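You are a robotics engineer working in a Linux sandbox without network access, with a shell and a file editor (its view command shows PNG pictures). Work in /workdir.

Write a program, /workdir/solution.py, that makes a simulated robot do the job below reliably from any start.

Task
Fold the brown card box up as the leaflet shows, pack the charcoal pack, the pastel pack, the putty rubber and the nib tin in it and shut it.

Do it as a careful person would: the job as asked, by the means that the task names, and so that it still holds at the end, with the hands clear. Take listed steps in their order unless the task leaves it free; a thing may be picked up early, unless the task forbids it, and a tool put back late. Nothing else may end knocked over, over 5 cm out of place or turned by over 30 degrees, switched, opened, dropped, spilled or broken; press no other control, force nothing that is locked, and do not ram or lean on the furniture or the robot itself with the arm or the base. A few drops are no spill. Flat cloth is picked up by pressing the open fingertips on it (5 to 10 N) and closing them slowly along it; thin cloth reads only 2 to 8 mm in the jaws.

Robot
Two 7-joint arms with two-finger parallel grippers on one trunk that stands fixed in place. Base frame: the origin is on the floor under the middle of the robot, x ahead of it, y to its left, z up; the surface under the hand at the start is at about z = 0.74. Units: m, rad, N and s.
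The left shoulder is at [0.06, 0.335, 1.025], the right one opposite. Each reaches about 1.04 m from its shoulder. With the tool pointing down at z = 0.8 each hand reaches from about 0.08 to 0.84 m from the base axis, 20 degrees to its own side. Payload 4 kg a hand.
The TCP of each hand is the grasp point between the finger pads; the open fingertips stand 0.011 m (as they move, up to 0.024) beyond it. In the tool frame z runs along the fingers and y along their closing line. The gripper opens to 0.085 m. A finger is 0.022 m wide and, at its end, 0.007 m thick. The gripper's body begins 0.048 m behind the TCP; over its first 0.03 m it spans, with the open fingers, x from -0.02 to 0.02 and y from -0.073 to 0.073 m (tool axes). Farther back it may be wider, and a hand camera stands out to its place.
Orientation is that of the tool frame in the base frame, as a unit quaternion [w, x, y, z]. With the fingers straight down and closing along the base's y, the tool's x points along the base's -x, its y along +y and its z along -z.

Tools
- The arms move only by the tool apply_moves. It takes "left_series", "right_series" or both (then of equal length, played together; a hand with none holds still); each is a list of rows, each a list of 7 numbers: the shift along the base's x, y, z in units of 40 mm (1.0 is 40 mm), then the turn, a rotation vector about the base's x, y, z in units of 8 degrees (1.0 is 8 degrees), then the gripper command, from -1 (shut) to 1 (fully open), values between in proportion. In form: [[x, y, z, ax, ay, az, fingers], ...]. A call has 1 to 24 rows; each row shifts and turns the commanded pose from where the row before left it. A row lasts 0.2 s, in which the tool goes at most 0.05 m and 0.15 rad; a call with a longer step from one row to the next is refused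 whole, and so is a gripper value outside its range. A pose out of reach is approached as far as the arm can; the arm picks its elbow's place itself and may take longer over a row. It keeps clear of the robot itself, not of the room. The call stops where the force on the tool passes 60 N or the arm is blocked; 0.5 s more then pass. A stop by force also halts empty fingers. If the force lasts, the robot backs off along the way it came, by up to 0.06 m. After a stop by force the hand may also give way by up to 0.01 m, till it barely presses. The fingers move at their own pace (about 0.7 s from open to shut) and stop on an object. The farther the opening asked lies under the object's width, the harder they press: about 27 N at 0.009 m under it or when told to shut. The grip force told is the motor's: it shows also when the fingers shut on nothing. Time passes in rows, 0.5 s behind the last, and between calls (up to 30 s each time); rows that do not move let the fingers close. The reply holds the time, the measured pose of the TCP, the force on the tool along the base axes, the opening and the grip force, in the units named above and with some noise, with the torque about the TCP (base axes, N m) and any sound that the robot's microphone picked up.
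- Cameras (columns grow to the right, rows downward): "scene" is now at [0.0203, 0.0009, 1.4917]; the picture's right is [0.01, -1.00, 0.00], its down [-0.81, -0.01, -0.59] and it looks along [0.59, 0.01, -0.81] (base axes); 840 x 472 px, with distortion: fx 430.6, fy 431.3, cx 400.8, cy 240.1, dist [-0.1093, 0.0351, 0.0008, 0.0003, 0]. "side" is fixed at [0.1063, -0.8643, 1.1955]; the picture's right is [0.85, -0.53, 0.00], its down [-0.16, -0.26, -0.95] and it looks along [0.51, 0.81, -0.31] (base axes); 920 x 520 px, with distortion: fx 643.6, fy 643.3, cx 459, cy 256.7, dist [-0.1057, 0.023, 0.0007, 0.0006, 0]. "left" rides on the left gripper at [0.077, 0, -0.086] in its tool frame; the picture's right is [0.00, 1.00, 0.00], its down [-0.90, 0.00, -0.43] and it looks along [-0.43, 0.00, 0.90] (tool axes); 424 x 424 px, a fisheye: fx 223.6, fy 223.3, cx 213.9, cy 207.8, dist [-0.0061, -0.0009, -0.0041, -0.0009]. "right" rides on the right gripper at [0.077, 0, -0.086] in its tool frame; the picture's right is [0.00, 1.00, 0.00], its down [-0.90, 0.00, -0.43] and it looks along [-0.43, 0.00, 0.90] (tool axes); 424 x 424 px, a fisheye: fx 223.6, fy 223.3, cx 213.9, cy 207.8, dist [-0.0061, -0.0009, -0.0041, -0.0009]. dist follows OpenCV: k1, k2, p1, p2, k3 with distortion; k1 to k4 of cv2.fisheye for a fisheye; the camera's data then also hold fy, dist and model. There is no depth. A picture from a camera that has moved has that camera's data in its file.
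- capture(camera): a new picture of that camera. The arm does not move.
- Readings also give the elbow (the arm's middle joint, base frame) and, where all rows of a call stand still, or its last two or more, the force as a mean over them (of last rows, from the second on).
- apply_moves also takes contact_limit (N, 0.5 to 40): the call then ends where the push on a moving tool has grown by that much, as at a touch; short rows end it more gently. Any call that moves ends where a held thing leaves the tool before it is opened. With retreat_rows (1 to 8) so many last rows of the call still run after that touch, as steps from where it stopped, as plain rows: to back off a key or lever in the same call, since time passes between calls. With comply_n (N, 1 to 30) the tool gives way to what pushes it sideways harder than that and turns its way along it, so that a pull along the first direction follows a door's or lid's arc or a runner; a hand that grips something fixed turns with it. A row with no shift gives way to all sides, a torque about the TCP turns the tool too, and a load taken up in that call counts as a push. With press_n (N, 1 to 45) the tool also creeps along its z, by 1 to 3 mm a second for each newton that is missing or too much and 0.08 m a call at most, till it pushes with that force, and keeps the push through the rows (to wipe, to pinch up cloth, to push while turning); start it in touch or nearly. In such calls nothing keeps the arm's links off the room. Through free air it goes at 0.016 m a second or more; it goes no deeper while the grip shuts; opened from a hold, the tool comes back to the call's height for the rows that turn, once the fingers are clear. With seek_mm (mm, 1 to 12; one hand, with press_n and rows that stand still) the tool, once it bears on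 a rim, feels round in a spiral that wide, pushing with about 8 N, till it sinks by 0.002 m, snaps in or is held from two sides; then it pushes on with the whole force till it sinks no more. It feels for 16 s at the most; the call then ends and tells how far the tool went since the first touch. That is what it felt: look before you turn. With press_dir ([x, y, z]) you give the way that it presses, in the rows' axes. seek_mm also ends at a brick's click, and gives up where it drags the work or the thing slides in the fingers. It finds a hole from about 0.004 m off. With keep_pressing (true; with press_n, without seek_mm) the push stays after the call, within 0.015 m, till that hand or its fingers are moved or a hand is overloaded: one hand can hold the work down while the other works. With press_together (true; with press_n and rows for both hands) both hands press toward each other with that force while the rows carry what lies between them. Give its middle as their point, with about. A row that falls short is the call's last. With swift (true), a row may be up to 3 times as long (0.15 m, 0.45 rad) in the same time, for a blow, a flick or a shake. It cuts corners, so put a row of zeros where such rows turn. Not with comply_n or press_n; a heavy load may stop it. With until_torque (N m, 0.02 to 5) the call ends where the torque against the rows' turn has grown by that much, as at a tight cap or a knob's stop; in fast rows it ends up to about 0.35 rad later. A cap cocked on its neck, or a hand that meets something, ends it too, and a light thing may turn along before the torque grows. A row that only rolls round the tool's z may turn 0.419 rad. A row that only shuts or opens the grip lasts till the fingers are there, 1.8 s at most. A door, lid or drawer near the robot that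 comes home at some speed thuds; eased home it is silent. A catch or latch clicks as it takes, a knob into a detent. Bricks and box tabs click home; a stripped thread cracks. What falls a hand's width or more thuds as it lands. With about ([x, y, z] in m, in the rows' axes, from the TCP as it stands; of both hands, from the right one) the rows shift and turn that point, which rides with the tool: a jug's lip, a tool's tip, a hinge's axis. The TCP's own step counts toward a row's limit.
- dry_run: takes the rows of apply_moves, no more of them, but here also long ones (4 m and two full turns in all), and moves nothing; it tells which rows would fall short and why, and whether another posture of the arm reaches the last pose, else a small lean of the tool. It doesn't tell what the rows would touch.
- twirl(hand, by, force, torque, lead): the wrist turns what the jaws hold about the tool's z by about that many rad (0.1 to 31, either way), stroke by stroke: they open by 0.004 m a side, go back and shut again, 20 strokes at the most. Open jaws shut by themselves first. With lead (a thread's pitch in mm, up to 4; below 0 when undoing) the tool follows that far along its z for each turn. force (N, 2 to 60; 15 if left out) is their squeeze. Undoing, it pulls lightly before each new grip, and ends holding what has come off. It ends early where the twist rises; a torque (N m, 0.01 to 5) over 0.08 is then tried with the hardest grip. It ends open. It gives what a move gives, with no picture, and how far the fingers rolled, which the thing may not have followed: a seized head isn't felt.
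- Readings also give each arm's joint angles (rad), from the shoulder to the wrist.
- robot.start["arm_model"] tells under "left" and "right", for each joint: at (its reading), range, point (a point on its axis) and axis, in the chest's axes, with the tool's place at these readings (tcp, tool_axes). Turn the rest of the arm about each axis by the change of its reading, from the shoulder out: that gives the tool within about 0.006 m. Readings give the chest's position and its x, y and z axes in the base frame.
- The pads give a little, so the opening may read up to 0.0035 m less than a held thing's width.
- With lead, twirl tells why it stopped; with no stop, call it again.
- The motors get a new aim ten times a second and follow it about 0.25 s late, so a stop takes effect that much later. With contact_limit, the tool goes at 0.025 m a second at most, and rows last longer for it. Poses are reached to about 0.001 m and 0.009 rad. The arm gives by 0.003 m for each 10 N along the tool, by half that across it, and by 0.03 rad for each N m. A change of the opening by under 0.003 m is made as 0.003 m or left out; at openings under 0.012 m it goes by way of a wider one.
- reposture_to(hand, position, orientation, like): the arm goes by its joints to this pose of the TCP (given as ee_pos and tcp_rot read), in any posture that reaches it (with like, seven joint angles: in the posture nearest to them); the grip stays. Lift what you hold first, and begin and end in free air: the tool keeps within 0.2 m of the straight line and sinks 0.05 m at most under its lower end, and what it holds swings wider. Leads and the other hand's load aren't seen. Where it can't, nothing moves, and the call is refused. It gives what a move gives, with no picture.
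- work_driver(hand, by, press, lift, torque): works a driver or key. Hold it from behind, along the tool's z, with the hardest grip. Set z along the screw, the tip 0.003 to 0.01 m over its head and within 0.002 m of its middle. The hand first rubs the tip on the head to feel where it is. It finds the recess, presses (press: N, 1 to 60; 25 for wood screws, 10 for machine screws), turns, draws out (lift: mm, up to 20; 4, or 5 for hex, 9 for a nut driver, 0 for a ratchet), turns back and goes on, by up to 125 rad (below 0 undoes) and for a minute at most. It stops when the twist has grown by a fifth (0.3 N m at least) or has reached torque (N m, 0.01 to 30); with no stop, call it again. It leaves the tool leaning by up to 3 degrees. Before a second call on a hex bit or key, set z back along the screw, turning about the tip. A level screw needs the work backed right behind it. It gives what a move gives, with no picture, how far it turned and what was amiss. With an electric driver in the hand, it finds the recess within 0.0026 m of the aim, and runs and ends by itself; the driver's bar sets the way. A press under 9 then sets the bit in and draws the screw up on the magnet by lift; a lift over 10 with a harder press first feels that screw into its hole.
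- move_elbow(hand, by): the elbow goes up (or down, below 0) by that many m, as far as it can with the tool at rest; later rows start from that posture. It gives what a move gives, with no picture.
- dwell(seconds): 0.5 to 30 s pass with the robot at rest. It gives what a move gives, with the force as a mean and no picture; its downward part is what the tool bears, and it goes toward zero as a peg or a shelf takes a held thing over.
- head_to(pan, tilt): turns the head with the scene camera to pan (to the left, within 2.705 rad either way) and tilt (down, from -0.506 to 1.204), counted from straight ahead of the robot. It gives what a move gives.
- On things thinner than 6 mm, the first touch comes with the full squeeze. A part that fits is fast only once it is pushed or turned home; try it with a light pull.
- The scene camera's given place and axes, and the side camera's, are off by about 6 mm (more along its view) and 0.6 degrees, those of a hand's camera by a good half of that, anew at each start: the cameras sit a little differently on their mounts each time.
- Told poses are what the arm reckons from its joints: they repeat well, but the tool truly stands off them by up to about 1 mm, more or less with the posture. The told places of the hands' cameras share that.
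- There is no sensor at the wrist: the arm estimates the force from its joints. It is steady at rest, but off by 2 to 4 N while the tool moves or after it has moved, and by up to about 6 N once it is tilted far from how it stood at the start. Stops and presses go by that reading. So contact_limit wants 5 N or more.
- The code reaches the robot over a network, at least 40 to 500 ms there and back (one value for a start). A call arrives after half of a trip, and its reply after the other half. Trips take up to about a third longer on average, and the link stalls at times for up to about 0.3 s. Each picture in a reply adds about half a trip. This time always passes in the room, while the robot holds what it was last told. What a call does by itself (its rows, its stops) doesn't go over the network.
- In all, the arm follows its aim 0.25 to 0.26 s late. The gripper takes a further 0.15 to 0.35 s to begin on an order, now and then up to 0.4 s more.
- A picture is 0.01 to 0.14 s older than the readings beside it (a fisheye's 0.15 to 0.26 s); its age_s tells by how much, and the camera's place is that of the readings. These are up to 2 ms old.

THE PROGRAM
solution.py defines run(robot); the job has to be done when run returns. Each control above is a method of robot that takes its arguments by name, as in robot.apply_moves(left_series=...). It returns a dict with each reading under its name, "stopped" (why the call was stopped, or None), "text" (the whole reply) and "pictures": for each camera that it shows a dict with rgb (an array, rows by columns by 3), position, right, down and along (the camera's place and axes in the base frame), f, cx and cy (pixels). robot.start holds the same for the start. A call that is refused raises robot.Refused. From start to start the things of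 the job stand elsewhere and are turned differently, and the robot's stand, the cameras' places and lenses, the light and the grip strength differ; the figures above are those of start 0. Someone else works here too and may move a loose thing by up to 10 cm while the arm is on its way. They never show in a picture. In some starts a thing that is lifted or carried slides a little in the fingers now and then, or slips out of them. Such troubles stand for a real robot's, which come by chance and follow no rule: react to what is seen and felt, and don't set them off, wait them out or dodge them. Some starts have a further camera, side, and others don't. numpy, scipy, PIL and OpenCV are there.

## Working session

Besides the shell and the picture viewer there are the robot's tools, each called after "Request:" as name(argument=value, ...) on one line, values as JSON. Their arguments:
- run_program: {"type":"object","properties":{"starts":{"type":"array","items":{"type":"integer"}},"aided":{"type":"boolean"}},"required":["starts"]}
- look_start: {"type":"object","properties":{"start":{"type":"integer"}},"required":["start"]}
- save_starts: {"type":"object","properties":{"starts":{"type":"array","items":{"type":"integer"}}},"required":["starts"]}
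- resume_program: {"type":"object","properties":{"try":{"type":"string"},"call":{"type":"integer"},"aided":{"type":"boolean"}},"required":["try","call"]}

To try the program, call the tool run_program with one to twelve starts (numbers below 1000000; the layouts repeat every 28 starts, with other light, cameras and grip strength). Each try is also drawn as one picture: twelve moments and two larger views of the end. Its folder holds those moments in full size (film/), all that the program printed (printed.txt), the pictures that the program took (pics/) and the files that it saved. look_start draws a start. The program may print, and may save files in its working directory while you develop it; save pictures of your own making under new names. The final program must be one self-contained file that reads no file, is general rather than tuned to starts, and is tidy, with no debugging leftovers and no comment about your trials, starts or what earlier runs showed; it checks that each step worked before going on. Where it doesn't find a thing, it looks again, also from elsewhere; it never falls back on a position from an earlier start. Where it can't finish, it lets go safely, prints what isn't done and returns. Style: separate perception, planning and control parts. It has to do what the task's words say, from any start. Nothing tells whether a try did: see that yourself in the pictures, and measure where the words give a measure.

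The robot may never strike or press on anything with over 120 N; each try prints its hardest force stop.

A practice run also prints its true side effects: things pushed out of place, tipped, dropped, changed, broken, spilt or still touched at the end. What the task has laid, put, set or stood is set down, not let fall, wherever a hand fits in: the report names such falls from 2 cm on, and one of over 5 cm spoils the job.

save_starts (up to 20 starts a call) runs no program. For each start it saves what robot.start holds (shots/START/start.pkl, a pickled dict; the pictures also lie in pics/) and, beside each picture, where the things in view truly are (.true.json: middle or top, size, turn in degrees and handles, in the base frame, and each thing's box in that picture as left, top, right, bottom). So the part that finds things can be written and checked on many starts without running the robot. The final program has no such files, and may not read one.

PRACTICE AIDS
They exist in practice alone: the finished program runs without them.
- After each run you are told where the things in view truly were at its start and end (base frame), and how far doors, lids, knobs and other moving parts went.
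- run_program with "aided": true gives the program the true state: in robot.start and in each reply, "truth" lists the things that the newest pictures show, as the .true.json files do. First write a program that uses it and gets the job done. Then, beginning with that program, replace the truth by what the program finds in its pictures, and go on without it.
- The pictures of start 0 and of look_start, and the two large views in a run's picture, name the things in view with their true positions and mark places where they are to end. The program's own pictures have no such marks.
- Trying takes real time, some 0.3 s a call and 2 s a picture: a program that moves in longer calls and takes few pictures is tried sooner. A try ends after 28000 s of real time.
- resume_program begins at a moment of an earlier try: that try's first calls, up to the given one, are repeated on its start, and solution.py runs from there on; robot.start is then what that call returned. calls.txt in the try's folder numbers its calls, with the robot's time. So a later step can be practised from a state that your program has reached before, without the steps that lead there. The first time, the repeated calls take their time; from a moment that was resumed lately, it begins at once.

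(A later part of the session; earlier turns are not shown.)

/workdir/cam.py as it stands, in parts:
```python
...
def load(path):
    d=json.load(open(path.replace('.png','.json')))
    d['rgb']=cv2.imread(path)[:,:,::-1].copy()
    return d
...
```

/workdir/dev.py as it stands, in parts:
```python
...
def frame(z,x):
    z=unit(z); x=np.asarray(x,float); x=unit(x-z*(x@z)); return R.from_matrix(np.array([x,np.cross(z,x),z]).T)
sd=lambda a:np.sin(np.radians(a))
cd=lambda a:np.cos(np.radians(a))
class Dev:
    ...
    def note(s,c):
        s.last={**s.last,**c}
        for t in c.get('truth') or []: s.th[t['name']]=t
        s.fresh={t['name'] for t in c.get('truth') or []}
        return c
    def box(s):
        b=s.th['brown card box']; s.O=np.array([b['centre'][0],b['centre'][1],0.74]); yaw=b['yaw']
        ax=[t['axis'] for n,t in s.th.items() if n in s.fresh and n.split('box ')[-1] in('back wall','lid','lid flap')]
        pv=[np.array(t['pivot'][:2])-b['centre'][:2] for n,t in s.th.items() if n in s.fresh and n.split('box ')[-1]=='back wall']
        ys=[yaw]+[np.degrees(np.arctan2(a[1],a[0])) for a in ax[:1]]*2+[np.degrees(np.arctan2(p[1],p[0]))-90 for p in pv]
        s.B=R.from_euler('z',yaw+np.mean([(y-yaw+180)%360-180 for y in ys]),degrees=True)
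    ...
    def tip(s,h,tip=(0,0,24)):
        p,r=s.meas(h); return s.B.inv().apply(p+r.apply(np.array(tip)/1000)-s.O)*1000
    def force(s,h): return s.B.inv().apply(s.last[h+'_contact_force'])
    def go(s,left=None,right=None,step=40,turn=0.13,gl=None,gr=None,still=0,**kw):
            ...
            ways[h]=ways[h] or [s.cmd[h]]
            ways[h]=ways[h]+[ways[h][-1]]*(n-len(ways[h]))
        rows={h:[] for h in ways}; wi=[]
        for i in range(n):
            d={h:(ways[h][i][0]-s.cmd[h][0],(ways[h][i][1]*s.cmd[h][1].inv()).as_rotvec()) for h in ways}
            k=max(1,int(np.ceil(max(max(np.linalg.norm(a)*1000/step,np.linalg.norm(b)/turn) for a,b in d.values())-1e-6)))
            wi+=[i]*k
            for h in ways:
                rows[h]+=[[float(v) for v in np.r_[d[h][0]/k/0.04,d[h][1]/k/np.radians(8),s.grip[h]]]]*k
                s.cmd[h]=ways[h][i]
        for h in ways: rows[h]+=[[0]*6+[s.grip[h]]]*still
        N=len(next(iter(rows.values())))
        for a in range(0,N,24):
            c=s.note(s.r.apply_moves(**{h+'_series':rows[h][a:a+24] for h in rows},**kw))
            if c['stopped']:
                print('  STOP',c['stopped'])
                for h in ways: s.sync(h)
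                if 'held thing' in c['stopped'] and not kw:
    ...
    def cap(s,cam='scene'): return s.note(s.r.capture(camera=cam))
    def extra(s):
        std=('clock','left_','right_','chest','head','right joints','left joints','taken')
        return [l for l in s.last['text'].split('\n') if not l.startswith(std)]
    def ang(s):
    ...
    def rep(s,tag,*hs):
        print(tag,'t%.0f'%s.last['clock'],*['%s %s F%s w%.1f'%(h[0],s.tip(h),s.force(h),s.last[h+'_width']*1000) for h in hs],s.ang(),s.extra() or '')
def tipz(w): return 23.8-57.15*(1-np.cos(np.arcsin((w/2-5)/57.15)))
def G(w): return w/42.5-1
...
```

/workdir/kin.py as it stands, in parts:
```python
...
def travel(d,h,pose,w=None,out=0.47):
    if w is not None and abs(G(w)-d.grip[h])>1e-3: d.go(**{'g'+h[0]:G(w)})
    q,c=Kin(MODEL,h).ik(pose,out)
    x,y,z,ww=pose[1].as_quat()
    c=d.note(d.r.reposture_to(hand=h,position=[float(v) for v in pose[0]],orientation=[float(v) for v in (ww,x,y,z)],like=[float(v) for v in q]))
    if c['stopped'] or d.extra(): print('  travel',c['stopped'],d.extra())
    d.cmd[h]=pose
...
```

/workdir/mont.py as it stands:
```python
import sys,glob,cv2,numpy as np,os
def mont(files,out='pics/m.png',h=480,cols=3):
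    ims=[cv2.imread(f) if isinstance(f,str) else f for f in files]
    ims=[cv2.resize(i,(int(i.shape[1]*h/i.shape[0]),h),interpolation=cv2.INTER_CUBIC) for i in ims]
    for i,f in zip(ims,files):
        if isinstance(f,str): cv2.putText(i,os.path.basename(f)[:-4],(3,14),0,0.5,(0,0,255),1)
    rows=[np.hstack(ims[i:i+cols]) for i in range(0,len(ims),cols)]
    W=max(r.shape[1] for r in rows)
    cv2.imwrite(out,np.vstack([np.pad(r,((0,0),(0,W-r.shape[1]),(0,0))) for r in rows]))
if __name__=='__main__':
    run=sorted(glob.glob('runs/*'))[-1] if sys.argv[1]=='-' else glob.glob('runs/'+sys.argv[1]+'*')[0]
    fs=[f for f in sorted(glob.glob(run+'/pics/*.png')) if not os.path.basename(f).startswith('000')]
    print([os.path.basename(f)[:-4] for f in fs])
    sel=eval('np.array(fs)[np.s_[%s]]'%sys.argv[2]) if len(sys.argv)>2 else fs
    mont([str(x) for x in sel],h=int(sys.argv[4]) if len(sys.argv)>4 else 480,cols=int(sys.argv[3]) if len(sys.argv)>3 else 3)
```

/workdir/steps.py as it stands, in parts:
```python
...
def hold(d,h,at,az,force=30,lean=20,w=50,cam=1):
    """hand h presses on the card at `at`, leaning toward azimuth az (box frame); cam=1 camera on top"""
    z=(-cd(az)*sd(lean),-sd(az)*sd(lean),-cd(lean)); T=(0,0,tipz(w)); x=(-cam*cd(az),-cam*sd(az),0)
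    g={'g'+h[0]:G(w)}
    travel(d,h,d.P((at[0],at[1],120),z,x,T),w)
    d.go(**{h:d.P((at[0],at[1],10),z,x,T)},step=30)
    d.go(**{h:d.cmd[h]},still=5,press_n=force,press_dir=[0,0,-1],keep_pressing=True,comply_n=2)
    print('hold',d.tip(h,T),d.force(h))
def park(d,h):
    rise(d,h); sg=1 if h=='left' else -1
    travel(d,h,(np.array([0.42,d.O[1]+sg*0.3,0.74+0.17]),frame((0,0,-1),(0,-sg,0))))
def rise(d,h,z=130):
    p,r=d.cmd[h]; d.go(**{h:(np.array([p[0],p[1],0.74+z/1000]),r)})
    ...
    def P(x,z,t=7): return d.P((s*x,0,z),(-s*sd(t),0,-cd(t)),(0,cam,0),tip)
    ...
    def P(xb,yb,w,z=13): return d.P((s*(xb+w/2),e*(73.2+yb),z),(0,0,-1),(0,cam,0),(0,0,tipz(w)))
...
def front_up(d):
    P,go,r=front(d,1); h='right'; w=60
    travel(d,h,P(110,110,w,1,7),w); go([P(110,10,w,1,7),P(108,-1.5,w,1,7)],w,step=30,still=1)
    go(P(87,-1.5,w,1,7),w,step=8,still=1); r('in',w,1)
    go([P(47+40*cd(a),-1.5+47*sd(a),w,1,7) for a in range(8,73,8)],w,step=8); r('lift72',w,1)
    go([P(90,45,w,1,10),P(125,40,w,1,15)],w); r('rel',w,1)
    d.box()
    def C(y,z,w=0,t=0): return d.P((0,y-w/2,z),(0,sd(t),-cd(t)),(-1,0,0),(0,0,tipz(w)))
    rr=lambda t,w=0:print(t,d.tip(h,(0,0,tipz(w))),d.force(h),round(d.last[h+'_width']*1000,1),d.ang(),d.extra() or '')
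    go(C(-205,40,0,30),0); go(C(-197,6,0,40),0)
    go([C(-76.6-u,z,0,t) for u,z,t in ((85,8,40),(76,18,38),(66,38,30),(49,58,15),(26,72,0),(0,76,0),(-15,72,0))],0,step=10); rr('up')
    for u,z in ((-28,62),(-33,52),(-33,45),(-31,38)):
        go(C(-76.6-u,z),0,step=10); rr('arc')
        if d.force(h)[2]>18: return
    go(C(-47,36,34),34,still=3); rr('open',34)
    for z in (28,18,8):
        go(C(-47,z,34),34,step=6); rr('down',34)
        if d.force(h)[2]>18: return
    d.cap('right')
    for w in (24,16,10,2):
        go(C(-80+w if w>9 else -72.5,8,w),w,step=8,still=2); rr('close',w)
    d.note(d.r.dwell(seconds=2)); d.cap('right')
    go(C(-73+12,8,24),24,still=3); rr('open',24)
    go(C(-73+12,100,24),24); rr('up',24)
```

Request:
run_program(starts=[15], aided=true)

```text
start 15: the program ran to its end; ended at 286 s after 136 calls; force stops 0; side effects: none; picture: runs/022_start15/film.png
truly, at the start (base frame, m): brown card box middle [0.51, 0.106, 0.741], turned -96.0 degrees; charcoal pack middle [0.438, -0.133, 0.757], turned 32.0 degrees; brown card box inside top [0.512, 0.106, 0.743], turned -96.0 degrees; pastel pack middle [0.471, -0.195, 0.757], turned 29.0 degrees; putty rubber middle [0.503, -0.256, 0.756], turned 27.0 degrees; nib tin middle [0.536, -0.318, 0.757], turned 28.0 degrees; brown card box back wall middle [0.61, 0.096, 0.741], turned to -0.0 degrees (shut 90.0, open 0.0); goods board middle [0.488, -0.228, 0.744], turned 28.0 degrees; brown card box right side middle [0.498, -0.008, 0.741], turned to 0.0 degrees (shut 90.0, open 0.0); brown card box left side middle [0.522, 0.221, 0.741], turned to 0.0 degrees (shut 90.0, open 0.0); brown card box front wall middle [0.41, 0.117, 0.741], turned to -0.0 degrees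 (shut 90.0, open 0.0); brown card box right back ear middle [0.597, -0.018, 0.741], turned to 0.0 degrees (shut 90.0, open 0.0); brown card box left back ear middle [0.621, 0.21, 0.741], turned to 0.0 degrees (shut 90.0, open 0.0); brown card box wall top middle [0.384, 0.119, 0.741], turned to -0.0 degrees (shut 90.0, open 0.0); brown card box right front ear middle [0.396, 0.003, 0.741], turned to -0.0 degrees (shut 90.0, open 0.0); brown card box lid middle [0.704, 0.086, 0.741], turned to 0.0 degrees (shut 90.0, open 0.0)
truly, at the end (base frame, m): brown card box middle [0.513, 0.108, 0.742], turned -96.0 degrees; charcoal pack middle [0.438, -0.133, 0.757], turned 32.0 degrees; brown card box inside top [0.514, 0.108, 0.743], turned -96.0 degrees; pastel pack middle [0.471, -0.195, 0.757], turned 29.0 degrees; putty rubber middle [0.503, -0.256, 0.756], turned 27.0 degrees; nib tin middle [0.536, -0.318, 0.757], turned 28.0 degrees; brown card box inner wall middle [0.427, 0.117, 0.798], turned to 40.5 degrees (shut 90.0, open 0.0); brown card box wall top middle [0.407, 0.119, 0.781], turned to 53.0 degrees (shut 90.0, open 0.0); brown card box front wall middle [0.421, 0.117, 0.76], turned to 50.2 degrees (shut 90.0, open 0.0); brown card box left front ear middle [0.446, 0.179, 0.767], turned to 88.9 degrees (shut 90.0, open 0.0); brown card box right front ear middle [0.432, 0.051, 0.767], turned to 88.9 degrees (shut 90.0, open 0.0); brown card box right back ear middle [0.577, 0.033, 0.767], turned to 93.1 degrees (shut 90.0, open 0.0); brown card box left back ear middle [0.591, 0.167, 0.767], turned to 93.4 degrees (shut 90.0, open 0.0); brown card box back wall middle [0.612, 0.097, 0.742], turned to 0.0 degrees (shut 90.0, open 0.0); brown card box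 left side middle [0.522, 0.2, 0.765], turned to 86.2 degrees (shut 90.0, open 0.0); brown card box right side middle [0.503, 0.015, 0.765], turned to 85.0 degrees (shut 90.0, open 0.0)
truly, parts that move: brown card box back wall turns from 90 (shut) to 0 (open) degrees: -0 at the start, -0 to -0 on the way, 0 at the end; brown card box right side turns from 90 (shut) to 0 (open) degrees: 0 at the start, 0 to 143.2 on the way, 85 at the end; brown card box left side turns from 90 (shut) to 0 (open) degrees: 0 at the start, 0 to 145.2 on the way, 86.2 at the end; brown card box front wall turns from 90 (shut) to 0 (open) degrees: -0 at the start, -0 to 90.8 on the way, 50.2 at the end; brown card box right back ear turns from 90 (shut) to 0 (open) degrees: 0 at the start, -19.9 to 157.1 on the way, 93.1 at the end; brown card box left back ear turns from 90 (shut) to 0 (open) degrees: 0 at the start, -25.3 to 157.8 on the way, 93.4 at the end; brown card box wall top turns from 90 (shut) to 0 (open) degrees: -0 at the start, -0 to 91 on the way, 53 at the end; brown card box right front ear turns from 90 (shut) to 0 (open) degrees: -0 at the start, -19.9 to 157.5 on the way, 88.9 at the end
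.4] 50.8 RS=92 box[0 0 1] -96
set [84.4 -0.5 75.6] [ 0.6  1.  -2. ] 50.4 RS=85 box[0 0 1] -96
hold [34.   1.1  7.5] [-1.6  0.4 12. ]
pinch [-82.   38.1  12.2] [-2.3  0.4 -0.1] 22.4 LS=89 LBE=158 box[0 1 1] -96
up [-80.   73.1  55.5] [-0.3  0.3  0. ] 55.2 LS=81 LBE=94 box[0 1 1] -96
pinch [-82.1 -38.   12.2] [-1.1 -0.7 -0.5] 22.4 LS=89 LFE=157 box[0 1 1] -96
up [-80.3 -73.4  55. ] [-0.6 -0.7 -1. ] 55.2 LS=82 LFE=94 box[0 1 1] -96
set [-66.5   0.1  20.9] [-4.6 -2.5  1.4] 50.8 LS=92 box[0 1 1] -96
set [-85.3   0.3  75.8] [-0.3 -1.3 -1.1] 50.0 LS=86 box[0 1 1] -96
  STOP stopped in row 3 (right hand): the held thing left the tool; the commanded pose is now the measured one
EARS DONE t232  box[0 0 2] -96 
hold [ 0.3 35.9  6.4] [-1.4 -4.5 36.3]
in [  -0.6 -174.5    0.8] [  2.6 -13.6   6.4] 61.6  box[0 0 1] -96 
lift72 [  -1.1 -141.4   46.8] [ 2.4 -6.7  6.5] 60.4 WT=21 IW=53 box[0 1 1] -96 
rel [  -0.7 -201.3   39.8] [0.8 1.2 0.3] 58.8 WT=6 IW=22 box[0 1 1] -96 
up [ -0.4 -61.4  72.6] [-1.  -1.9  2.8] 0.0 FW=89 WT=15 IW=36 box[0 0 1] -96 
arc [ -0.5 -50.   63.5] [-0.5 -3.5  3.2] 0.0 FW=91 WT=24 LFE=98 IW=50 box[0 0 1] -96 
arc [ -0.8 -44.6  54.5] [-0.5 -3.5  6.1] 0.0 WT=37 RFE=95 IW=53 box[0 0 1] -96 
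arc [ -0.8 -43.3  47.9] [-0.5 -1.2  6.5] 0.0 WT=50 box[0 0 1] -96 
arc [ -0.7 -43.9  42.5] [-0.8  0.9  8.1] 0.0 WT=56 IW=58 box[0 0 1] -96 
open [  0.6 -58.8  39.4] [1.6 5.6 6.6] 35.6 RS=86 FW=83 RFE=89 LFE=89 IW=65 box[0 0 1] -96 
down [  0.5 -60.1  32.5] [1.7 2.7 8.9] 37.2 RS=88 LS=88 FW=84 WT=62 IW=69 box[0 0 1] -96 
down [  0.  -60.6  23.1] [1.2 1.2 9.2] 37.2 RS=89 LS=89 FW=86 WT=75 IW=67 box[0 0 1] -96 
down [  0.1 -59.9  12.8] [-0.1  2.2  8.5] 39.2 FW=88 WT=88 IW=62 box[0 0 1] -96 
close [  0.1 -62.2  11.8] [-1.5  6.9  5.8] 35.2 WT=90 IW=66 box[0 0 1] -96 
close [  0.5 -64.6  12. ] [-1.8  9.2  5.6] 35.2 IW=69 box[0 0 1] -96 
close [  0.8 -66.6  11.6] [-0.2 10.7  5.3] 35.2 IW=71 box[0 0 1] -96 
close [  0.8 -66.7  11.7] [-0.2  8.7  5.3] 35.2  box[0 0 1] -96 
  STOP stopped in row 1 (right hand): the held thing left the tool; the commanded pose is now the measured one
open [  1.2 -66.7  12. ] [1.6 8.5 6.5] 35.2 WT=91 box[0 0 1] -96 
  STOP stopped in row 3 (right hand): the held thing left the tool; the commanded pose is now the measured one
up [ -0.3 -73.6 100. ] [1.4 0.3 0.8] 35.2 RS=85 LS=86 FW=50 WT=53 IW=40 box[0 0 1] -96 
  STOP stopped in row 3 (left hand): the held thing left the tool; the commanded pose is now the measured one
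end t285  box[0 0 2] -96
```

```bash
cd /workdir; head -42 runs/022_start15/printed.txt | cut -c1-150
```

```text
hold [34.9  0.7  7.5] [ 1.3 -0.6 29.2]
lift [-127.8    0.1   28.1] [-14.1  -1.    3.8] LS=35 box[0 0 1] -96
over [-70.8   0.1  26.8] [-4.3  0.4  3.4] LS=131 box[0 0 1] -96
over [-66.6  -0.1  22.5] [-8.1 -2.5 13.2] LS=141 LBE=-12 LFE=-12 box[0 0 1] -96
held [-65.    0.2  21.1] [-6.3 -1.5 10.7] LS=145 LBE=-25 LFE=-25 box[0 0 1] -96
rel [-108.1   -0.5   70.1] [ 0.1 -0.2 -0.2] LS=86 LBE=-11 LFE=-11 box[0 0 1] -96
  STOP stopped in row 3 (right hand): the held thing left the tool; the commanded pose is now the measured one
hold [-34.8   0.9   7.6] [-0.1 -2.5 29.5]
lift [126.9   1.2  26. ] [14.5 -0.1  2.4] RS=33 box[-2  1  1] -96
over [69.7  1.6 27.4] [4.1 1.5 2.3] RS=129 box[-2  1  1] -96
over [64.5  1.8 23.1] [ 8.5 -0.8 10.9] RS=140 RBE=-10 RFE=-10 box[-2  1  1] -96
held [63.5  1.6 21.8] [ 6.6 -0.1  8.9] RS=143 RBE=-20 RFE=-20 box[-2  1  1] -96
rel [108.5   0.6  69.8] [-0.   0.1 -1.3] RS=84 RBE=-7 RFE=-7 box[-2  1  1] -96
  STOP stopped in row 3 (left hand): the held thing left the tool; the commanded pose is now the measured one
hold [-34.6   0.    8.7] [-1.3 -1.4 14.7]
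pinch [82.  38.5 11.9] [ 0.4  1.8 -0.9] 22.0 RS=89 RBE=157 box[0 0 1] -96
up [80.7 73.  54.3] [ 1.1  1.  -0.6] 55.2 RS=80 RBE=93 box[0 0 1] -96
pinch [ 82.2 -37.9  11.6] [ 2.9  1.2 -1.2] 22.4 RS=89 RFE=158 box[0 0 1] -96
up [ 80.6 -73.1  54.3] [ 0.7  0.6 -1.3] 55.2 RS=81 RFE=94 box[0 0 1] -96
set [66.5 -0.5 20.6] [5.3 0.4 0.4] 50.8 RS=92 box[0 0 1] -96
set [84.4 -0.5 75.6] [ 0.6  1.  -2. ] 50.4 RS=85 box[0 0 1] -96
hold [34.   1.1  7.5] [-1.6  0.4 12. ]
pinch [-82.   38.1  12.2] [-2.3  0.4 -0.1] 22.4 LS=89 LBE=158 box[0 1 1] -96
up [-80.   73.1  55.5] [-0.3  0.3  0. ] 55.2 LS=81 LBE=94 box[0 1 1] -96
pinch [-82.1 -38.   12.2] [-1.1 -0.7 -0.5] 22.4 LS=89 LFE=157 box[0 1 1] -96
up [-80.3 -73.4  55. ] [-0.6 -0.7 -1. ] 55.2 LS=82 LFE=94 box[0 1 1] -96
set [-66.5   0.1  20.9] [-4.6 -2.5  1.4] 50.8 LS=92 box[0 1 1] -96
set [-85.3   0.3  75.8] [-0.3 -1.3 -1.1] 50.0 LS=86 box[0 1 1] -96
  STOP stopped in row 3 (right hand): the held thing left the tool; the commanded pose is now the measured one
EARS DONE t232  box[0 0 2] -96 
hold [ 0.3 35.9  6.4] [-1.4 -4.5 36.3]
in [  -0.6 -174.5    0.8] [  2.6 -13.6   6.4] 61.6  box[0 0 1] -96 
lift72 [  -1.1 -141.4   46.8] [ 2.4 -6.7  6.5] 60.4 WT=21 IW=53 box[0 1 1] -96 
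rel [  -0.7 -201.3   39.8] [0.8 1.2 0.3] 58.8 WT=6 IW=22 box[0 1 1] -96 
up [ -0.4 -61.4  72.6] [-1.  -1.9  2.8] 0.0 FW=89 WT=15 IW=36 box[0 0 1] -96 
arc [ -0.5 -50.   63.5] [-0.5 -3.5  3.2] 0.0 FW=91 WT=24 LFE=98 IW=50 box[0 0 1] -96 
arc [ -0.8 -44.6  54.5] [-0.5 -3.5  6.1] 0.0 WT=37 RFE=95 IW=53 box[0 0 1] -96 
arc [ -0.8 -43.3  47.9] [-0.5 -1.2  6.5] 0.0 WT=50 box[0 0 1] -96 
arc [ -0.7 -43.9  42.5] [-0.8  0.9  8.1] 0.0 WT=56 IW=58 box[0 0 1] -96 
open [  0.6 -58.8  39.4] [1.6 5.6 6.6] 35.6 RS=86 FW=83 RFE=89 LFE=89 IW=65 box[0 0 1] -96 
down [  0.5 -60.1  32.5] [1.7 2.7 8.9] 37.2 RS=88 LS=88 FW=84 WT=62 IW=69 box[0 0 1] -96 
down [  0.  -60.6  23.1] [1.2 1.2 9.2] 37.2 RS=89 LS=89 FW=86 WT=75 IW=67 box[0 0 1] -96 
```

```bash
cd /workdir; python3 mont.py - -4:-2 2 700; grep -n "" runs/022_start15/calls.txt | sed -n 95,136p | tr '\n' ';'
```

```text
['004_scene', '029_scene', '054_scene', '089_scene', '127_scene', '149_right', '156_right', '164_scene', '165_right']
95:95 224.0 s apply_moves;96:96 224.8 s apply_moves;97:97 225.6 s apply_moves;98:98 228.7 s reposture_to;99:99 229.4 s apply_moves;100:100 231.6 s reposture_to;101:101 231.7 s capture;102:102 238.6 s reposture_to;103:103 240.1 s apply_moves;104:104 241.9 s apply_moves;105:105 245.1 s reposture_to;106:106 246.8 s apply_moves;107:107 248.2 s apply_moves;108:108 250.6 s apply_moves;109:109 252.3 s apply_moves;110:110 253.9 s apply_moves;111:111 254.9 s apply_moves;112:112 259.9 s apply_moves;113:113 260.8 s apply_moves;114:114 261.8 s apply_moves;115:115 262.6 s apply_moves;116:116 263.3 s apply_moves;117:117 265.2 s apply_moves;118:118 266.7 s apply_moves;119:119 268.2 s apply_moves;120:120 269.9 s apply_moves;121:121 270.0 s capture;122:122 271.2 s apply_moves;123:123 272.4 s apply_moves;124:124 273.5 s apply_moves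;125:125 274.7 s apply_moves;126:126 277.2 s dwell;127:127 277.3 s capture;128:128 279.4 s apply_moves;129:129 280.8 s apply_moves;130:130 281.8 s apply_moves;131:131 282.7 s apply_moves;132:132 283.5 s apply_moves;133:133 284.4 s apply_moves;134:134 285.3 s apply_moves;135:135 285.4 s capture;136:136 285.5 s capture;
```

View /workdir/pics/m.png

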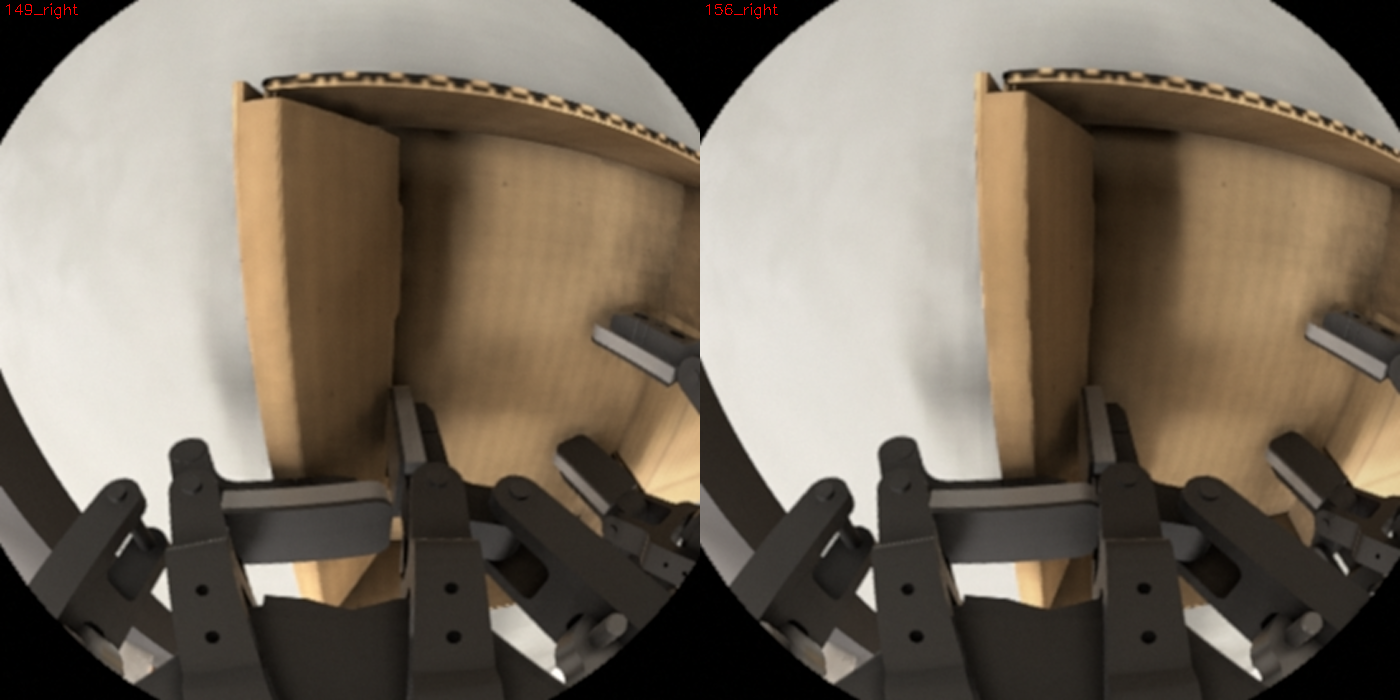

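```bash
cd /workdir
python3 - <<'EOF'
s=open('dev.py').read()
s=s.replace("""                rows[h]+=[[float(v) for v in np.r_[d[h][0]/k/0.04,d[h][1]/k/np.radians(8),s.grip[h]]]]*k
                s.cmd[h]=ways[h][i]""","""                g0=s.grip[h]; s.grip[h]=G(ways[h][i][2]) if len(ways[h][i])>2 else g0
                rows[h]+=[[float(v) for v in np.r_[d[h][0]/k/0.04,d[h][1]/k/np.radians(8),g0+(s.grip[h]-g0)*(j+1)/k]] for j in range(k)]
                s.cmd[h]=ways[h][i][:2]""")
open('dev.py','w').write(s)
s=open('steps.py').read()
a=s.index("    for u,z in ((-28,62)")
s=s[:a]+'''    def I(y,z,w,t=0): return (*d.P((0,y,z),(0,sd(t),-cd(t)),(-1,0,0),(0,w/2,tipz(w))),w)
    ri=lambda t:print(t,d.tip(h,(0,d.last[h+'_width']*500,tipz(d.last[h+'_width']*1000))),d.force(h),round(d.last[h+'_width']*1000,1),d.ang(),d.extra() or '')
    d.go(right=[I(-49,62,0,-4),I(-44,52,0,-10)],step=10); ri('level')
    d.go(right=I(-45,51,40,-12),step=3,still=1); ri('open')
    for z,t in ((42,-12),(30,-6),(18,0),(8,0)):
        d.go(right=I(-45,z,40,t),step=6); ri('down')
        if d.force(h)[2]>18: return
    d.cap('right')
    for w in (32,24,16,10,0):
        d.go(right=I(-79+w if w>9 else -73,8,w),step=4,still=2); ri('close')
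    d.note(d.r.dwell(seconds=2)); d.cap('right')
    d.go(right=I(-73+12,8,24),still=3); ri('open')
    d.go(right=I(-73+12,100,24)); ri('up')
'''
open('steps.py','w').write(s)
EOF
cat > exp.py <<'EOF'
def run(robot):
    d=Dev(robot); d.cap(); d.box(); d.ang()
    hold(d,'left',(0,35),90,cam=-1,force=36)
    front_up(d)
    rise(d,'right'); rise(d,'left'); d.cap(); d.cap('right'); d.rep('end')
EOF
cat dev.py kin.py steps.py exp.py > solution.py; python3 -c "
from dev import *
print(frame((0,0,-1),(-1,0,0)).apply([0,1,0]))"
```

```text
[0. 1. 0.]
```

Request:
resume_program(try="022_start15", call=100, aided=true)

```text
start 15: the program ran to its end; ended at 285 s after 34 calls; force stops 0; side effects: none; picture: runs/023_start15/film.png
truly, at the start (base frame, m): brown card box middle [0.51, 0.106, 0.741], turned -96.0 degrees; charcoal pack middle [0.438, -0.133, 0.757], turned 32.0 degrees; brown card box inside top [0.512, 0.106, 0.743], turned -96.0 degrees; pastel pack middle [0.471, -0.195, 0.757], turned 29.0 degrees; putty rubber middle [0.503, -0.256, 0.756], turned 27.0 degrees; nib tin middle [0.536, -0.318, 0.757], turned 28.0 degrees; brown card box back wall middle [0.61, 0.096, 0.741], turned to -0.0 degrees (shut 90.0, open 0.0); goods board middle [0.488, -0.228, 0.744], turned 28.0 degrees; brown card box right side middle [0.498, -0.008, 0.741], turned to 0.0 degrees (shut 90.0, open 0.0); brown card box left side middle [0.522, 0.221, 0.741], turned to 0.0 degrees (shut 90.0, open 0.0); brown card box front wall middle [0.41, 0.117, 0.741], turned to -0.0 degrees (shut 90.0, open 0.0); brown card box right back ear middle [0.597, -0.018, 0.741], turned to 0.0 degrees (shut 90.0, open 0.0); brown card box left back ear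 middle [0.621, 0.21, 0.741], turned to 0.0 degrees (shut 90.0, open 0.0); brown card box wall top middle [0.384, 0.119, 0.741], turned to -0.0 degrees (shut 90.0, open 0.0); brown card box right front ear middle [0.396, 0.003, 0.741], turned to -0.0 degrees (shut 90.0, open 0.0); brown card box lid middle [0.704, 0.086, 0.741], turned to 0.0 degrees (shut 90.0, open 0.0)
truly, at the end (base frame, m): brown card box middle [0.513, 0.107, 0.741], turned -96.0 degrees; charcoal pack middle [0.438, -0.133, 0.757], turned 32.0 degrees; brown card box inside top [0.515, 0.107, 0.743], turned -96.0 degrees; pastel pack middle [0.471, -0.195, 0.757], turned 29.0 degrees; putty rubber middle [0.503, -0.256, 0.756], turned 27.0 degrees; nib tin middle [0.536, -0.318, 0.757], turned 28.0 degrees; brown card box wall top middle [0.44, 0.115, 0.79], turned to 71.5 degrees (shut 90.0, open 0.0); brown card box inner wall middle [0.444, 0.115, 0.768], turned to 107.2 degrees (shut 90.0, open 0.0); brown card box front wall middle [0.437, 0.115, 0.765], turned to 89.7 degrees (shut 90.0, open 0.0); brown card box left front ear middle [0.447, 0.178, 0.766], turned to 89.6 degrees (shut 90.0, open 0.0); brown card box right front ear middle [0.434, 0.052, 0.766], turned to 89.6 degrees (shut 90.0, open 0.0); brown card box right back ear middle [0.578, 0.035, 0.766], turned to 93.1 degrees (shut 90.0, open 0.0); brown card box left back ear middle [0.591, 0.165, 0.766], turned to 93.4 degrees (shut 90.0, open 0.0); brown card box back wall middle [0.613, 0.097, 0.742], turned to 0.0 degrees (shut 90.0, open 0.0); brown card box right side middle [0.504, 0.016, 0.765], turned to 88.4 degrees (shut 90.0, open 0.0); brown card box left side middle [0.523, 0.199, 0.765], turned to 88.4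 degrees (shut 90.0, open 0.0)
truly, parts that move: brown card box back wall turns from 90 (shut) to 0 (open) degrees: -0 at the start, -0 to -0 on the way, 0 at the end; brown card box right side turns from 90 (shut) to 0 (open) degrees: 0 at the start, 0 to 143.2 on the way, 88.4 at the end; brown card box left side turns from 90 (shut) to 0 (open) degrees: 0 at the start, 0 to 145.2 on the way, 88.4 at the end; brown card box front wall turns from 90 (shut) to 0 (open) degrees: -0 at the start, -0 to 90.8 on the way, 89.7 at the end; brown card box right back ear turns from 90 (shut) to 0 (open) degrees: 0 at the start, -19.9 to 157.1 on the way, 93.1 at the end; brown card box left back ear turns from 90 (shut) to 0 (open) degrees: 0 at the start, -25.3 to 157.8 on the way, 93.4 at the end; brown card box wall top turns from 90 (shut) to 0 (open) degrees: -0 at the start, -0 to 82.2 on the way, 71.5 at the end; brown card box right front ear turns from 90 (shut) to 0 (open) degrees: -0 at the start, -19.9 to 157.5 on the way, 89.6 at the end
hold [ 0.8 35.5  6.2] [-3.2 -5.3 34.6]
in [  -1.  -174.6    0.6] [  1.6 -12.2   4.2] 61.2  box[0 0 1] -96 
lift72 [  -1.1 -141.5   46.8] [ 3.2 -6.8  6.9] 60.4 WT=24 IW=49 box[0 1 1] -96 
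rel [  -0.6 -201.3   39.8] [-0.1  0.8  1.3] 58.8 WT=7 IW=20 box[0 1 1] -96 
up [ -0.2 -61.5  72.6] [-1.3 -0.9  3.1] 0.0 WT=17 FW=89 IW=34 box[0 0 1] -96 
level [ -1.6 -46.5  59. ] [ 3.2 -7.9 12.1] 0.0 LFE=98 RFE=95 WT=35 FW=91 IW=47 box[0 0 1] -96 
open [ -0.5 -42.3  52.9] [-0.5  2.5  3.6] 40.8 LFE=94 RFE=93 WT=46 IW=49 box[0 0 1] -96 
down [ -0.2 -42.8  44.7] [-0.2  0.5  3.6] 40.8 WT=56 IW=51 box[0 0 1] -96 
down [ -0.2 -43.   32.6] [-0.2  0.6  4.9] 41.2 RS=87 WT=65 IW=61 box[0 0 1] -96 
down [  0.2 -44.   18.7] [0.8 1.6 3.1] 40.8 RS=88 LFE=91 LS=88 RFE=91 WT=79 FW=89 box[0 0 1] -96 
down [ -0.1 -43.1   8.2] [0.9 3.1 2.1] 41.2 LFE=89 RFE=89 WT=82 FW=87 box[0 0 1] -96 
close [ -0.  -54.6   6. ] [ 1.9 -4.7 -0.1] 24.4 LFE=90 RFE=90 WT=81 FW=89 IW=80 box[0 0 1] -96 
close [ -0.4 -56.1   7.9] [ 1.7 -0.4  0.9] 22.8 IW=81 box[0 0 1] -96 
close [ -0.5 -63.4   8. ] [1.  2.  2.3] 15.6 LFE=90 RFE=90 WT=73 IW=99 box[0 0 1] -96 
close [ -0.5 -68.3   8.2] [-0.   4.   1.6] 10.4 WT=70 IW=109 box[1 0 1] -96 
close [ -0.5 -69.4   8.1] [1.8 1.4 2.4] 9.2 WT=72 box[1 0 1] -96 
open [ -0.4 -61.4   7.8] [-0.   0.4  0.6] 24.4 IW=107 box[1 0 1] -96 
up [ -0.5 -61.1 100.7] [-0.   0.4 -1.4] 24.4  box[1 0 1] -96 
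  STOP stopped in row 2 (left hand): the held thing left the tool; the commanded pose is now the measured one
end t284  box[1 0 1] -96
```

```bash
cd /workdir; tail -8 runs/023_start15/calls.txt; cat > exp.py <<'EOF'
def run(robot):
    d=Dev(robot); d.cap(); d.box(); print(d.ang())
    h='right'
    park(d,'left')
    rr=lambda t,w=0:print(t,d.tip(h,(0,0,tipz(w))),d.force(h),round(d.last[h+'_width']*1000,1),d.ang(),d.extra() or '')
    def C(x,y,z,w=0): return d.P((x,y,z),(0,0,-1),(-1,0,0),(0,0,tipz(w)))
    d.go(right=C(0,-72,90),gr=-1,still=2)
    for z in (55,48,44,40,36):
        d.go(right=C(0,-72,z),step=8,still=1); rr('press')
    print(d.last['text'], [k for k in d.last])
    d.go(right=C(0,-72,90)); rr('up')
    travel(d,h,d.P((0,-40,40),(0,0,-1),(0,1,0)),85); d.cap('right')
    rise(d,h)
EOF
cat dev.py kin.py steps.py exp.py > solution.py
```

```text
127 278.7 s capture
128 280.5 s apply_moves
129 281.7 s apply_moves
130 282.5 s apply_moves
131 283.4 s apply_moves
132 284.4 s apply_moves
133 284.4 s capture
134 284.5 s capture
```

Request:
resume_program(try="023_start15", call=134, aided=true)

```text
start 15: the program ran to its end; ended at 309 s after 14 calls; force stops 0; side effects: none; picture: runs/024_start15/film.png
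truly, at the start (base frame, m): brown card box middle [0.51, 0.106, 0.741], turned -96.0 degrees; charcoal pack middle [0.438, -0.133, 0.757], turned 32.0 degrees; brown card box inside top [0.512, 0.106, 0.743], turned -96.0 degrees; pastel pack middle [0.471, -0.195, 0.757], turned 29.0 degrees; putty rubber middle [0.503, -0.256, 0.756], turned 27.0 degrees; nib tin middle [0.536, -0.318, 0.757], turned 28.0 degrees; brown card box back wall middle [0.61, 0.096, 0.741], turned to -0.0 degrees (shut 90.0, open 0.0); goods board middle [0.488, -0.228, 0.744], turned 28.0 degrees; brown card box right side middle [0.498, -0.008, 0.741], turned to 0.0 degrees (shut 90.0, open 0.0); brown card box left side middle [0.522, 0.221, 0.741], turned to 0.0 degrees (shut 90.0, open 0.0); brown card box front wall middle [0.41, 0.117, 0.741], turned to -0.0 degrees (shut 90.0, open 0.0); brown card box right back ear middle [0.597, -0.018, 0.741], turned to 0.0 degrees (shut 90.0, open 0.0); brown card box left back ear middle [0.621, 0.21, 0.741], turned to 0.0 degrees (shut 90.0, open 0.0); brown card box wall top middle [0.384, 0.119, 0.741], turned to -0.0 degrees (shut 90.0, open 0.0); brown card box right front ear middle [0.396, 0.003, 0.741], turned to -0.0 degrees (shut 90.0, open 0.0); brown card box lid middle [0.704, 0.086, 0.741], turned to 0.0 degrees (shut 90.0, open 0.0)
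truly, at the end (base frame, m): brown card box middle [0.513, 0.107, 0.742], turned -96.0 degrees; charcoal pack middle [0.438, -0.133, 0.757], turned 32.0 degrees; brown card box inside top [0.515, 0.107, 0.743], turned -96.0 degrees; pastel pack middle [0.471, -0.195, 0.757], turned 29.0 degrees; putty rubber middle [0.503, -0.256, 0.756], turned 27.0 degrees; nib tin middle [0.536, -0.318, 0.757], turned 28.0 degrees; brown card box wall top middle [0.44, 0.115, 0.789], turned to 81.0 degrees (shut 90.0, open 0.0); brown card box inner wall middle [0.444, 0.115, 0.766], turned to 98.0 degrees (shut 90.0, open 0.0); brown card box front wall middle [0.437, 0.115, 0.765], turned to 89.4 degrees (shut 90.0, open 0.0); brown card box right front ear middle [0.434, 0.053, 0.766], turned to 89.6 degrees (shut 90.0, open 0.0); brown card box left front ear middle [0.447, 0.177, 0.766], turned to 89.6 degrees (shut 90.0, open 0.0); brown card box right side middle [0.504, 0.016, 0.765], turned to 88.9 degrees (shut 90.0, open 0.0); brown card box left side middle [0.523, 0.199, 0.765], turned to 88.9 degrees (shut 90.0, open 0.0); brown card box right back ear middle [0.578, 0.035, 0.765], turned to 93.1 degrees (shut 90.0, open 0.0); brown card box left back ear middle [0.591, 0.165, 0.765], turned to 93.4 degrees (shut 90.0, open 0.0); brown card box back wall middle [0.613, 0.097, 0.742], turned to -0.0 degrees (shut 90.0, open 0.0)
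truly, parts that move: brown card box back wall turns from 90 (shut) to 0 (open) degrees: -0 at the start, -0 to -0 on the way, -0 at the end; brown card box right side turns from 90 (shut) to 0 (open) degrees: 0 at the start, 0 to 88.9 on the way, 88.9 at the end; brown card box left side turns from 90 (shut) to 0 (open) degrees: 0 at the start, 0 to 88.9 on the way, 88.9 at the end; brown card box front wall turns from 90 (shut) to 0 (open) degrees: -0 at the start, -0 to 90.8 on the way, 89.4 at the end; brown card box right back ear turns from 90 (shut) to 0 (open) degrees: 0 at the start, 0 to 93.1 on the way, 93.1 at the end; brown card box left back ear turns from 90 (shut) to 0 (open) degrees: 0 at the start, 0 to 93.4 on the way, 93.4 at the end; brown card box wall top turns from 90 (shut) to 0 (open) degrees: -0 at the start, -0 to 82.2 on the way, 81 at the end; brown card box right front ear turns from 90 (shut) to 0 (open) degrees: -0 at the start, -0 to 94.7 on the way, 89.6 at the end
WT=72 IW=107 FW=90 LFE=90 RFE=90 RBE=93 LBE=93 RS=88 LS=88 box[0 0 1] -96
press [  0.1 -72.5  55.6] [0.5 0.7 0.3] 0.0  box[0 0 1] -96 
press [ -0.4 -72.6  51.3] [ 0.7 -0.4  5.2] 0.0 WT=73 IW=105 box[0 0 2] -96 
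press [ -0.3 -72.   50.4] [ 2.2 -1.  10.9] 0.0 WT=80 IW=99 box[0 0 2] -96 ['heard: click, click']
press [ -0.3 -71.5  50.2] [ 5.  -1.2 16.8] 0.0  box[0 0 1] -96 
press [ -0.4 -71.4  50.1] [ 7.4 -2.5 23.5] 0.0  box[0 0 1] -96 
clock: 299.8
left_ee_pos: [0.4199, 0.4065, 0.9105]
left_tcp_rot: [0.0, 0.708, -0.707, 0.001]
left_contact_force: [0.0, 0.1, -0.9]
left_wrist_torque: [-0.26, -0.13, 0.04]
left_width: 0.0484
left_grasp_force: 0.0
left_joint angles: [-0.838, 0.45, -0.846, 1.946, 0.415, 0.929, 1.354]
left_elbow: [0.174, 0.4681, 1.4059]
right_ee_pos: [0.4418, 0.1145, 0.8137]
right_tcp_rot: [0.002, 0.743, 0.67, 0.003]
right_contact_force: [-3.2, -7.1, 23.5]
right_wrist_torque: [-0.06, 0.2, -0.04]
right_width: 0.0
right_grasp_force: 22.2
right_joint angles: [0.384, 1.194, -1.187, 1.253, 1.087, 1.353, -0.042]
right_elbow: [0.4241, -0.1931, 1.1848]
right joints allow a turn about the tool's z of: [4.189, -3.142]
chest position: [-0.0002, -0.0001, 1.025]
chest axes: [[1.0, 0.0, 0.0004], [0.0, 1.0, 0.0002], [-0.0004, -0.0002, 1.0]]
head pan, tilt: [0.204, 1.201] ['stopped', 'text', 'clock', 'left_ee_pos', 'left_tcp_rot', 'left_contact_force', 'left_wrist_torque', 'left_width', 'left_grasp_force', 'left_joint angles', 'left_elbow', 'right_ee_pos', 'right_tcp_rot', 'right_contact_force', 'right_wrist_torque', 'right_width', 'right_grasp_force', 'right_joint angles', 'right_elbow', 'chest position', 'chest axes', 'head pan, tilt', 'taken', 'truth', 'pictures', 'arm_model', "left joints allow a turn about the tool's z of", 'left_mean force', 'right_mean force', "right joints allow a turn about the tool's z of", 'heard']
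up [  0.3 -72.3  90.4] [-0.4 -0.6 -0.4] 0.0  box[0 0 2] -96
```

```bash
cd /workdir
python3 - <<'EOF'
import json,glob,pickle
f=sorted(glob.glob('shots/15/pics/*.true.json'))
names={}
for g in f:
    j=json.load(open(g))
    j=j if isinstance(j,list) else j.get('things',j)
    for t in j:
        names[t['name']]=t
for n,t in names.items():
    if 'brown card box ' not in n: print({k:v for k,v in t.items() if k!='box'})
EOF
cat show_truth.py | head -30; tail -2 runs/024_start15/calls.txt
```

```text
{'name': 'brown card box', 'centre': [0.51, 0.106, 0.741], 'size': [0.183, 0.153, 0.003], 'yaw': -96.0, 'tilt': 0, 'foot_top_z': [0.74, 0.743]}
{'name': 'charcoal pack', 'centre': [0.438, -0.133, 0.757], 'size': [0.1, 0.03, 0.018], 'yaw': 32.0, 'tilt': 0, 'foot_top_z': [0.748, 0.766]}
{'name': 'pastel pack', 'centre': [0.471, -0.195, 0.757], 'size': [0.078, 0.042, 0.018], 'yaw': 29.0, 'tilt': 0, 'foot_top_z': [0.748, 0.766]}
{'name': 'putty rubber', 'centre': [0.503, -0.256, 0.756], 'size': [0.042, 0.032, 0.017], 'yaw': 27.0, 'tilt': 0, 'foot_top_z': [0.748, 0.765]}
{'name': 'nib tin', 'centre': [0.536, -0.318, 0.757], 'size': [0.043, 0.043, 0.018], 'yaw': 28.0, 'tilt': 0, 'foot_top_z': [0.748, 0.766]}
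{'name': 'goods board', 'centre': [0.488, -0.228, 0.744], 'size': [0.136, 0.276, 0.008], 'yaw': 28.0, 'tilt': 0, 'foot_top_z': [0.74, 0.748]}
import json,sys,glob,pickle
alln={}
for s in range(28):
    th={}
    for f in glob.glob(f'shots/{s}/pics/*.true.json'):
        for t in json.load(open(f))['things']: th[t['name']]=t
    b=th['brown card box']
    st=pickle.load(open(f'shots/{s}/start.pkl','rb'))
    g=lambda n:(th[n]['centre'][:2],th[n]['yaw']) if n in th else None
    print(s,'box',b['centre'],b['size'],b['yaw'],'| char',g('charcoal pack'),'tin',g('nib tin'),'| leaf',g('box leaflet'), len(st['pictures']))
    for n in th: alln.setdefault(n,[]).append(s)
for n in alln: print(n,len(alln[n]))
147 307.9 s capture
148 309.0 s apply_moves
```

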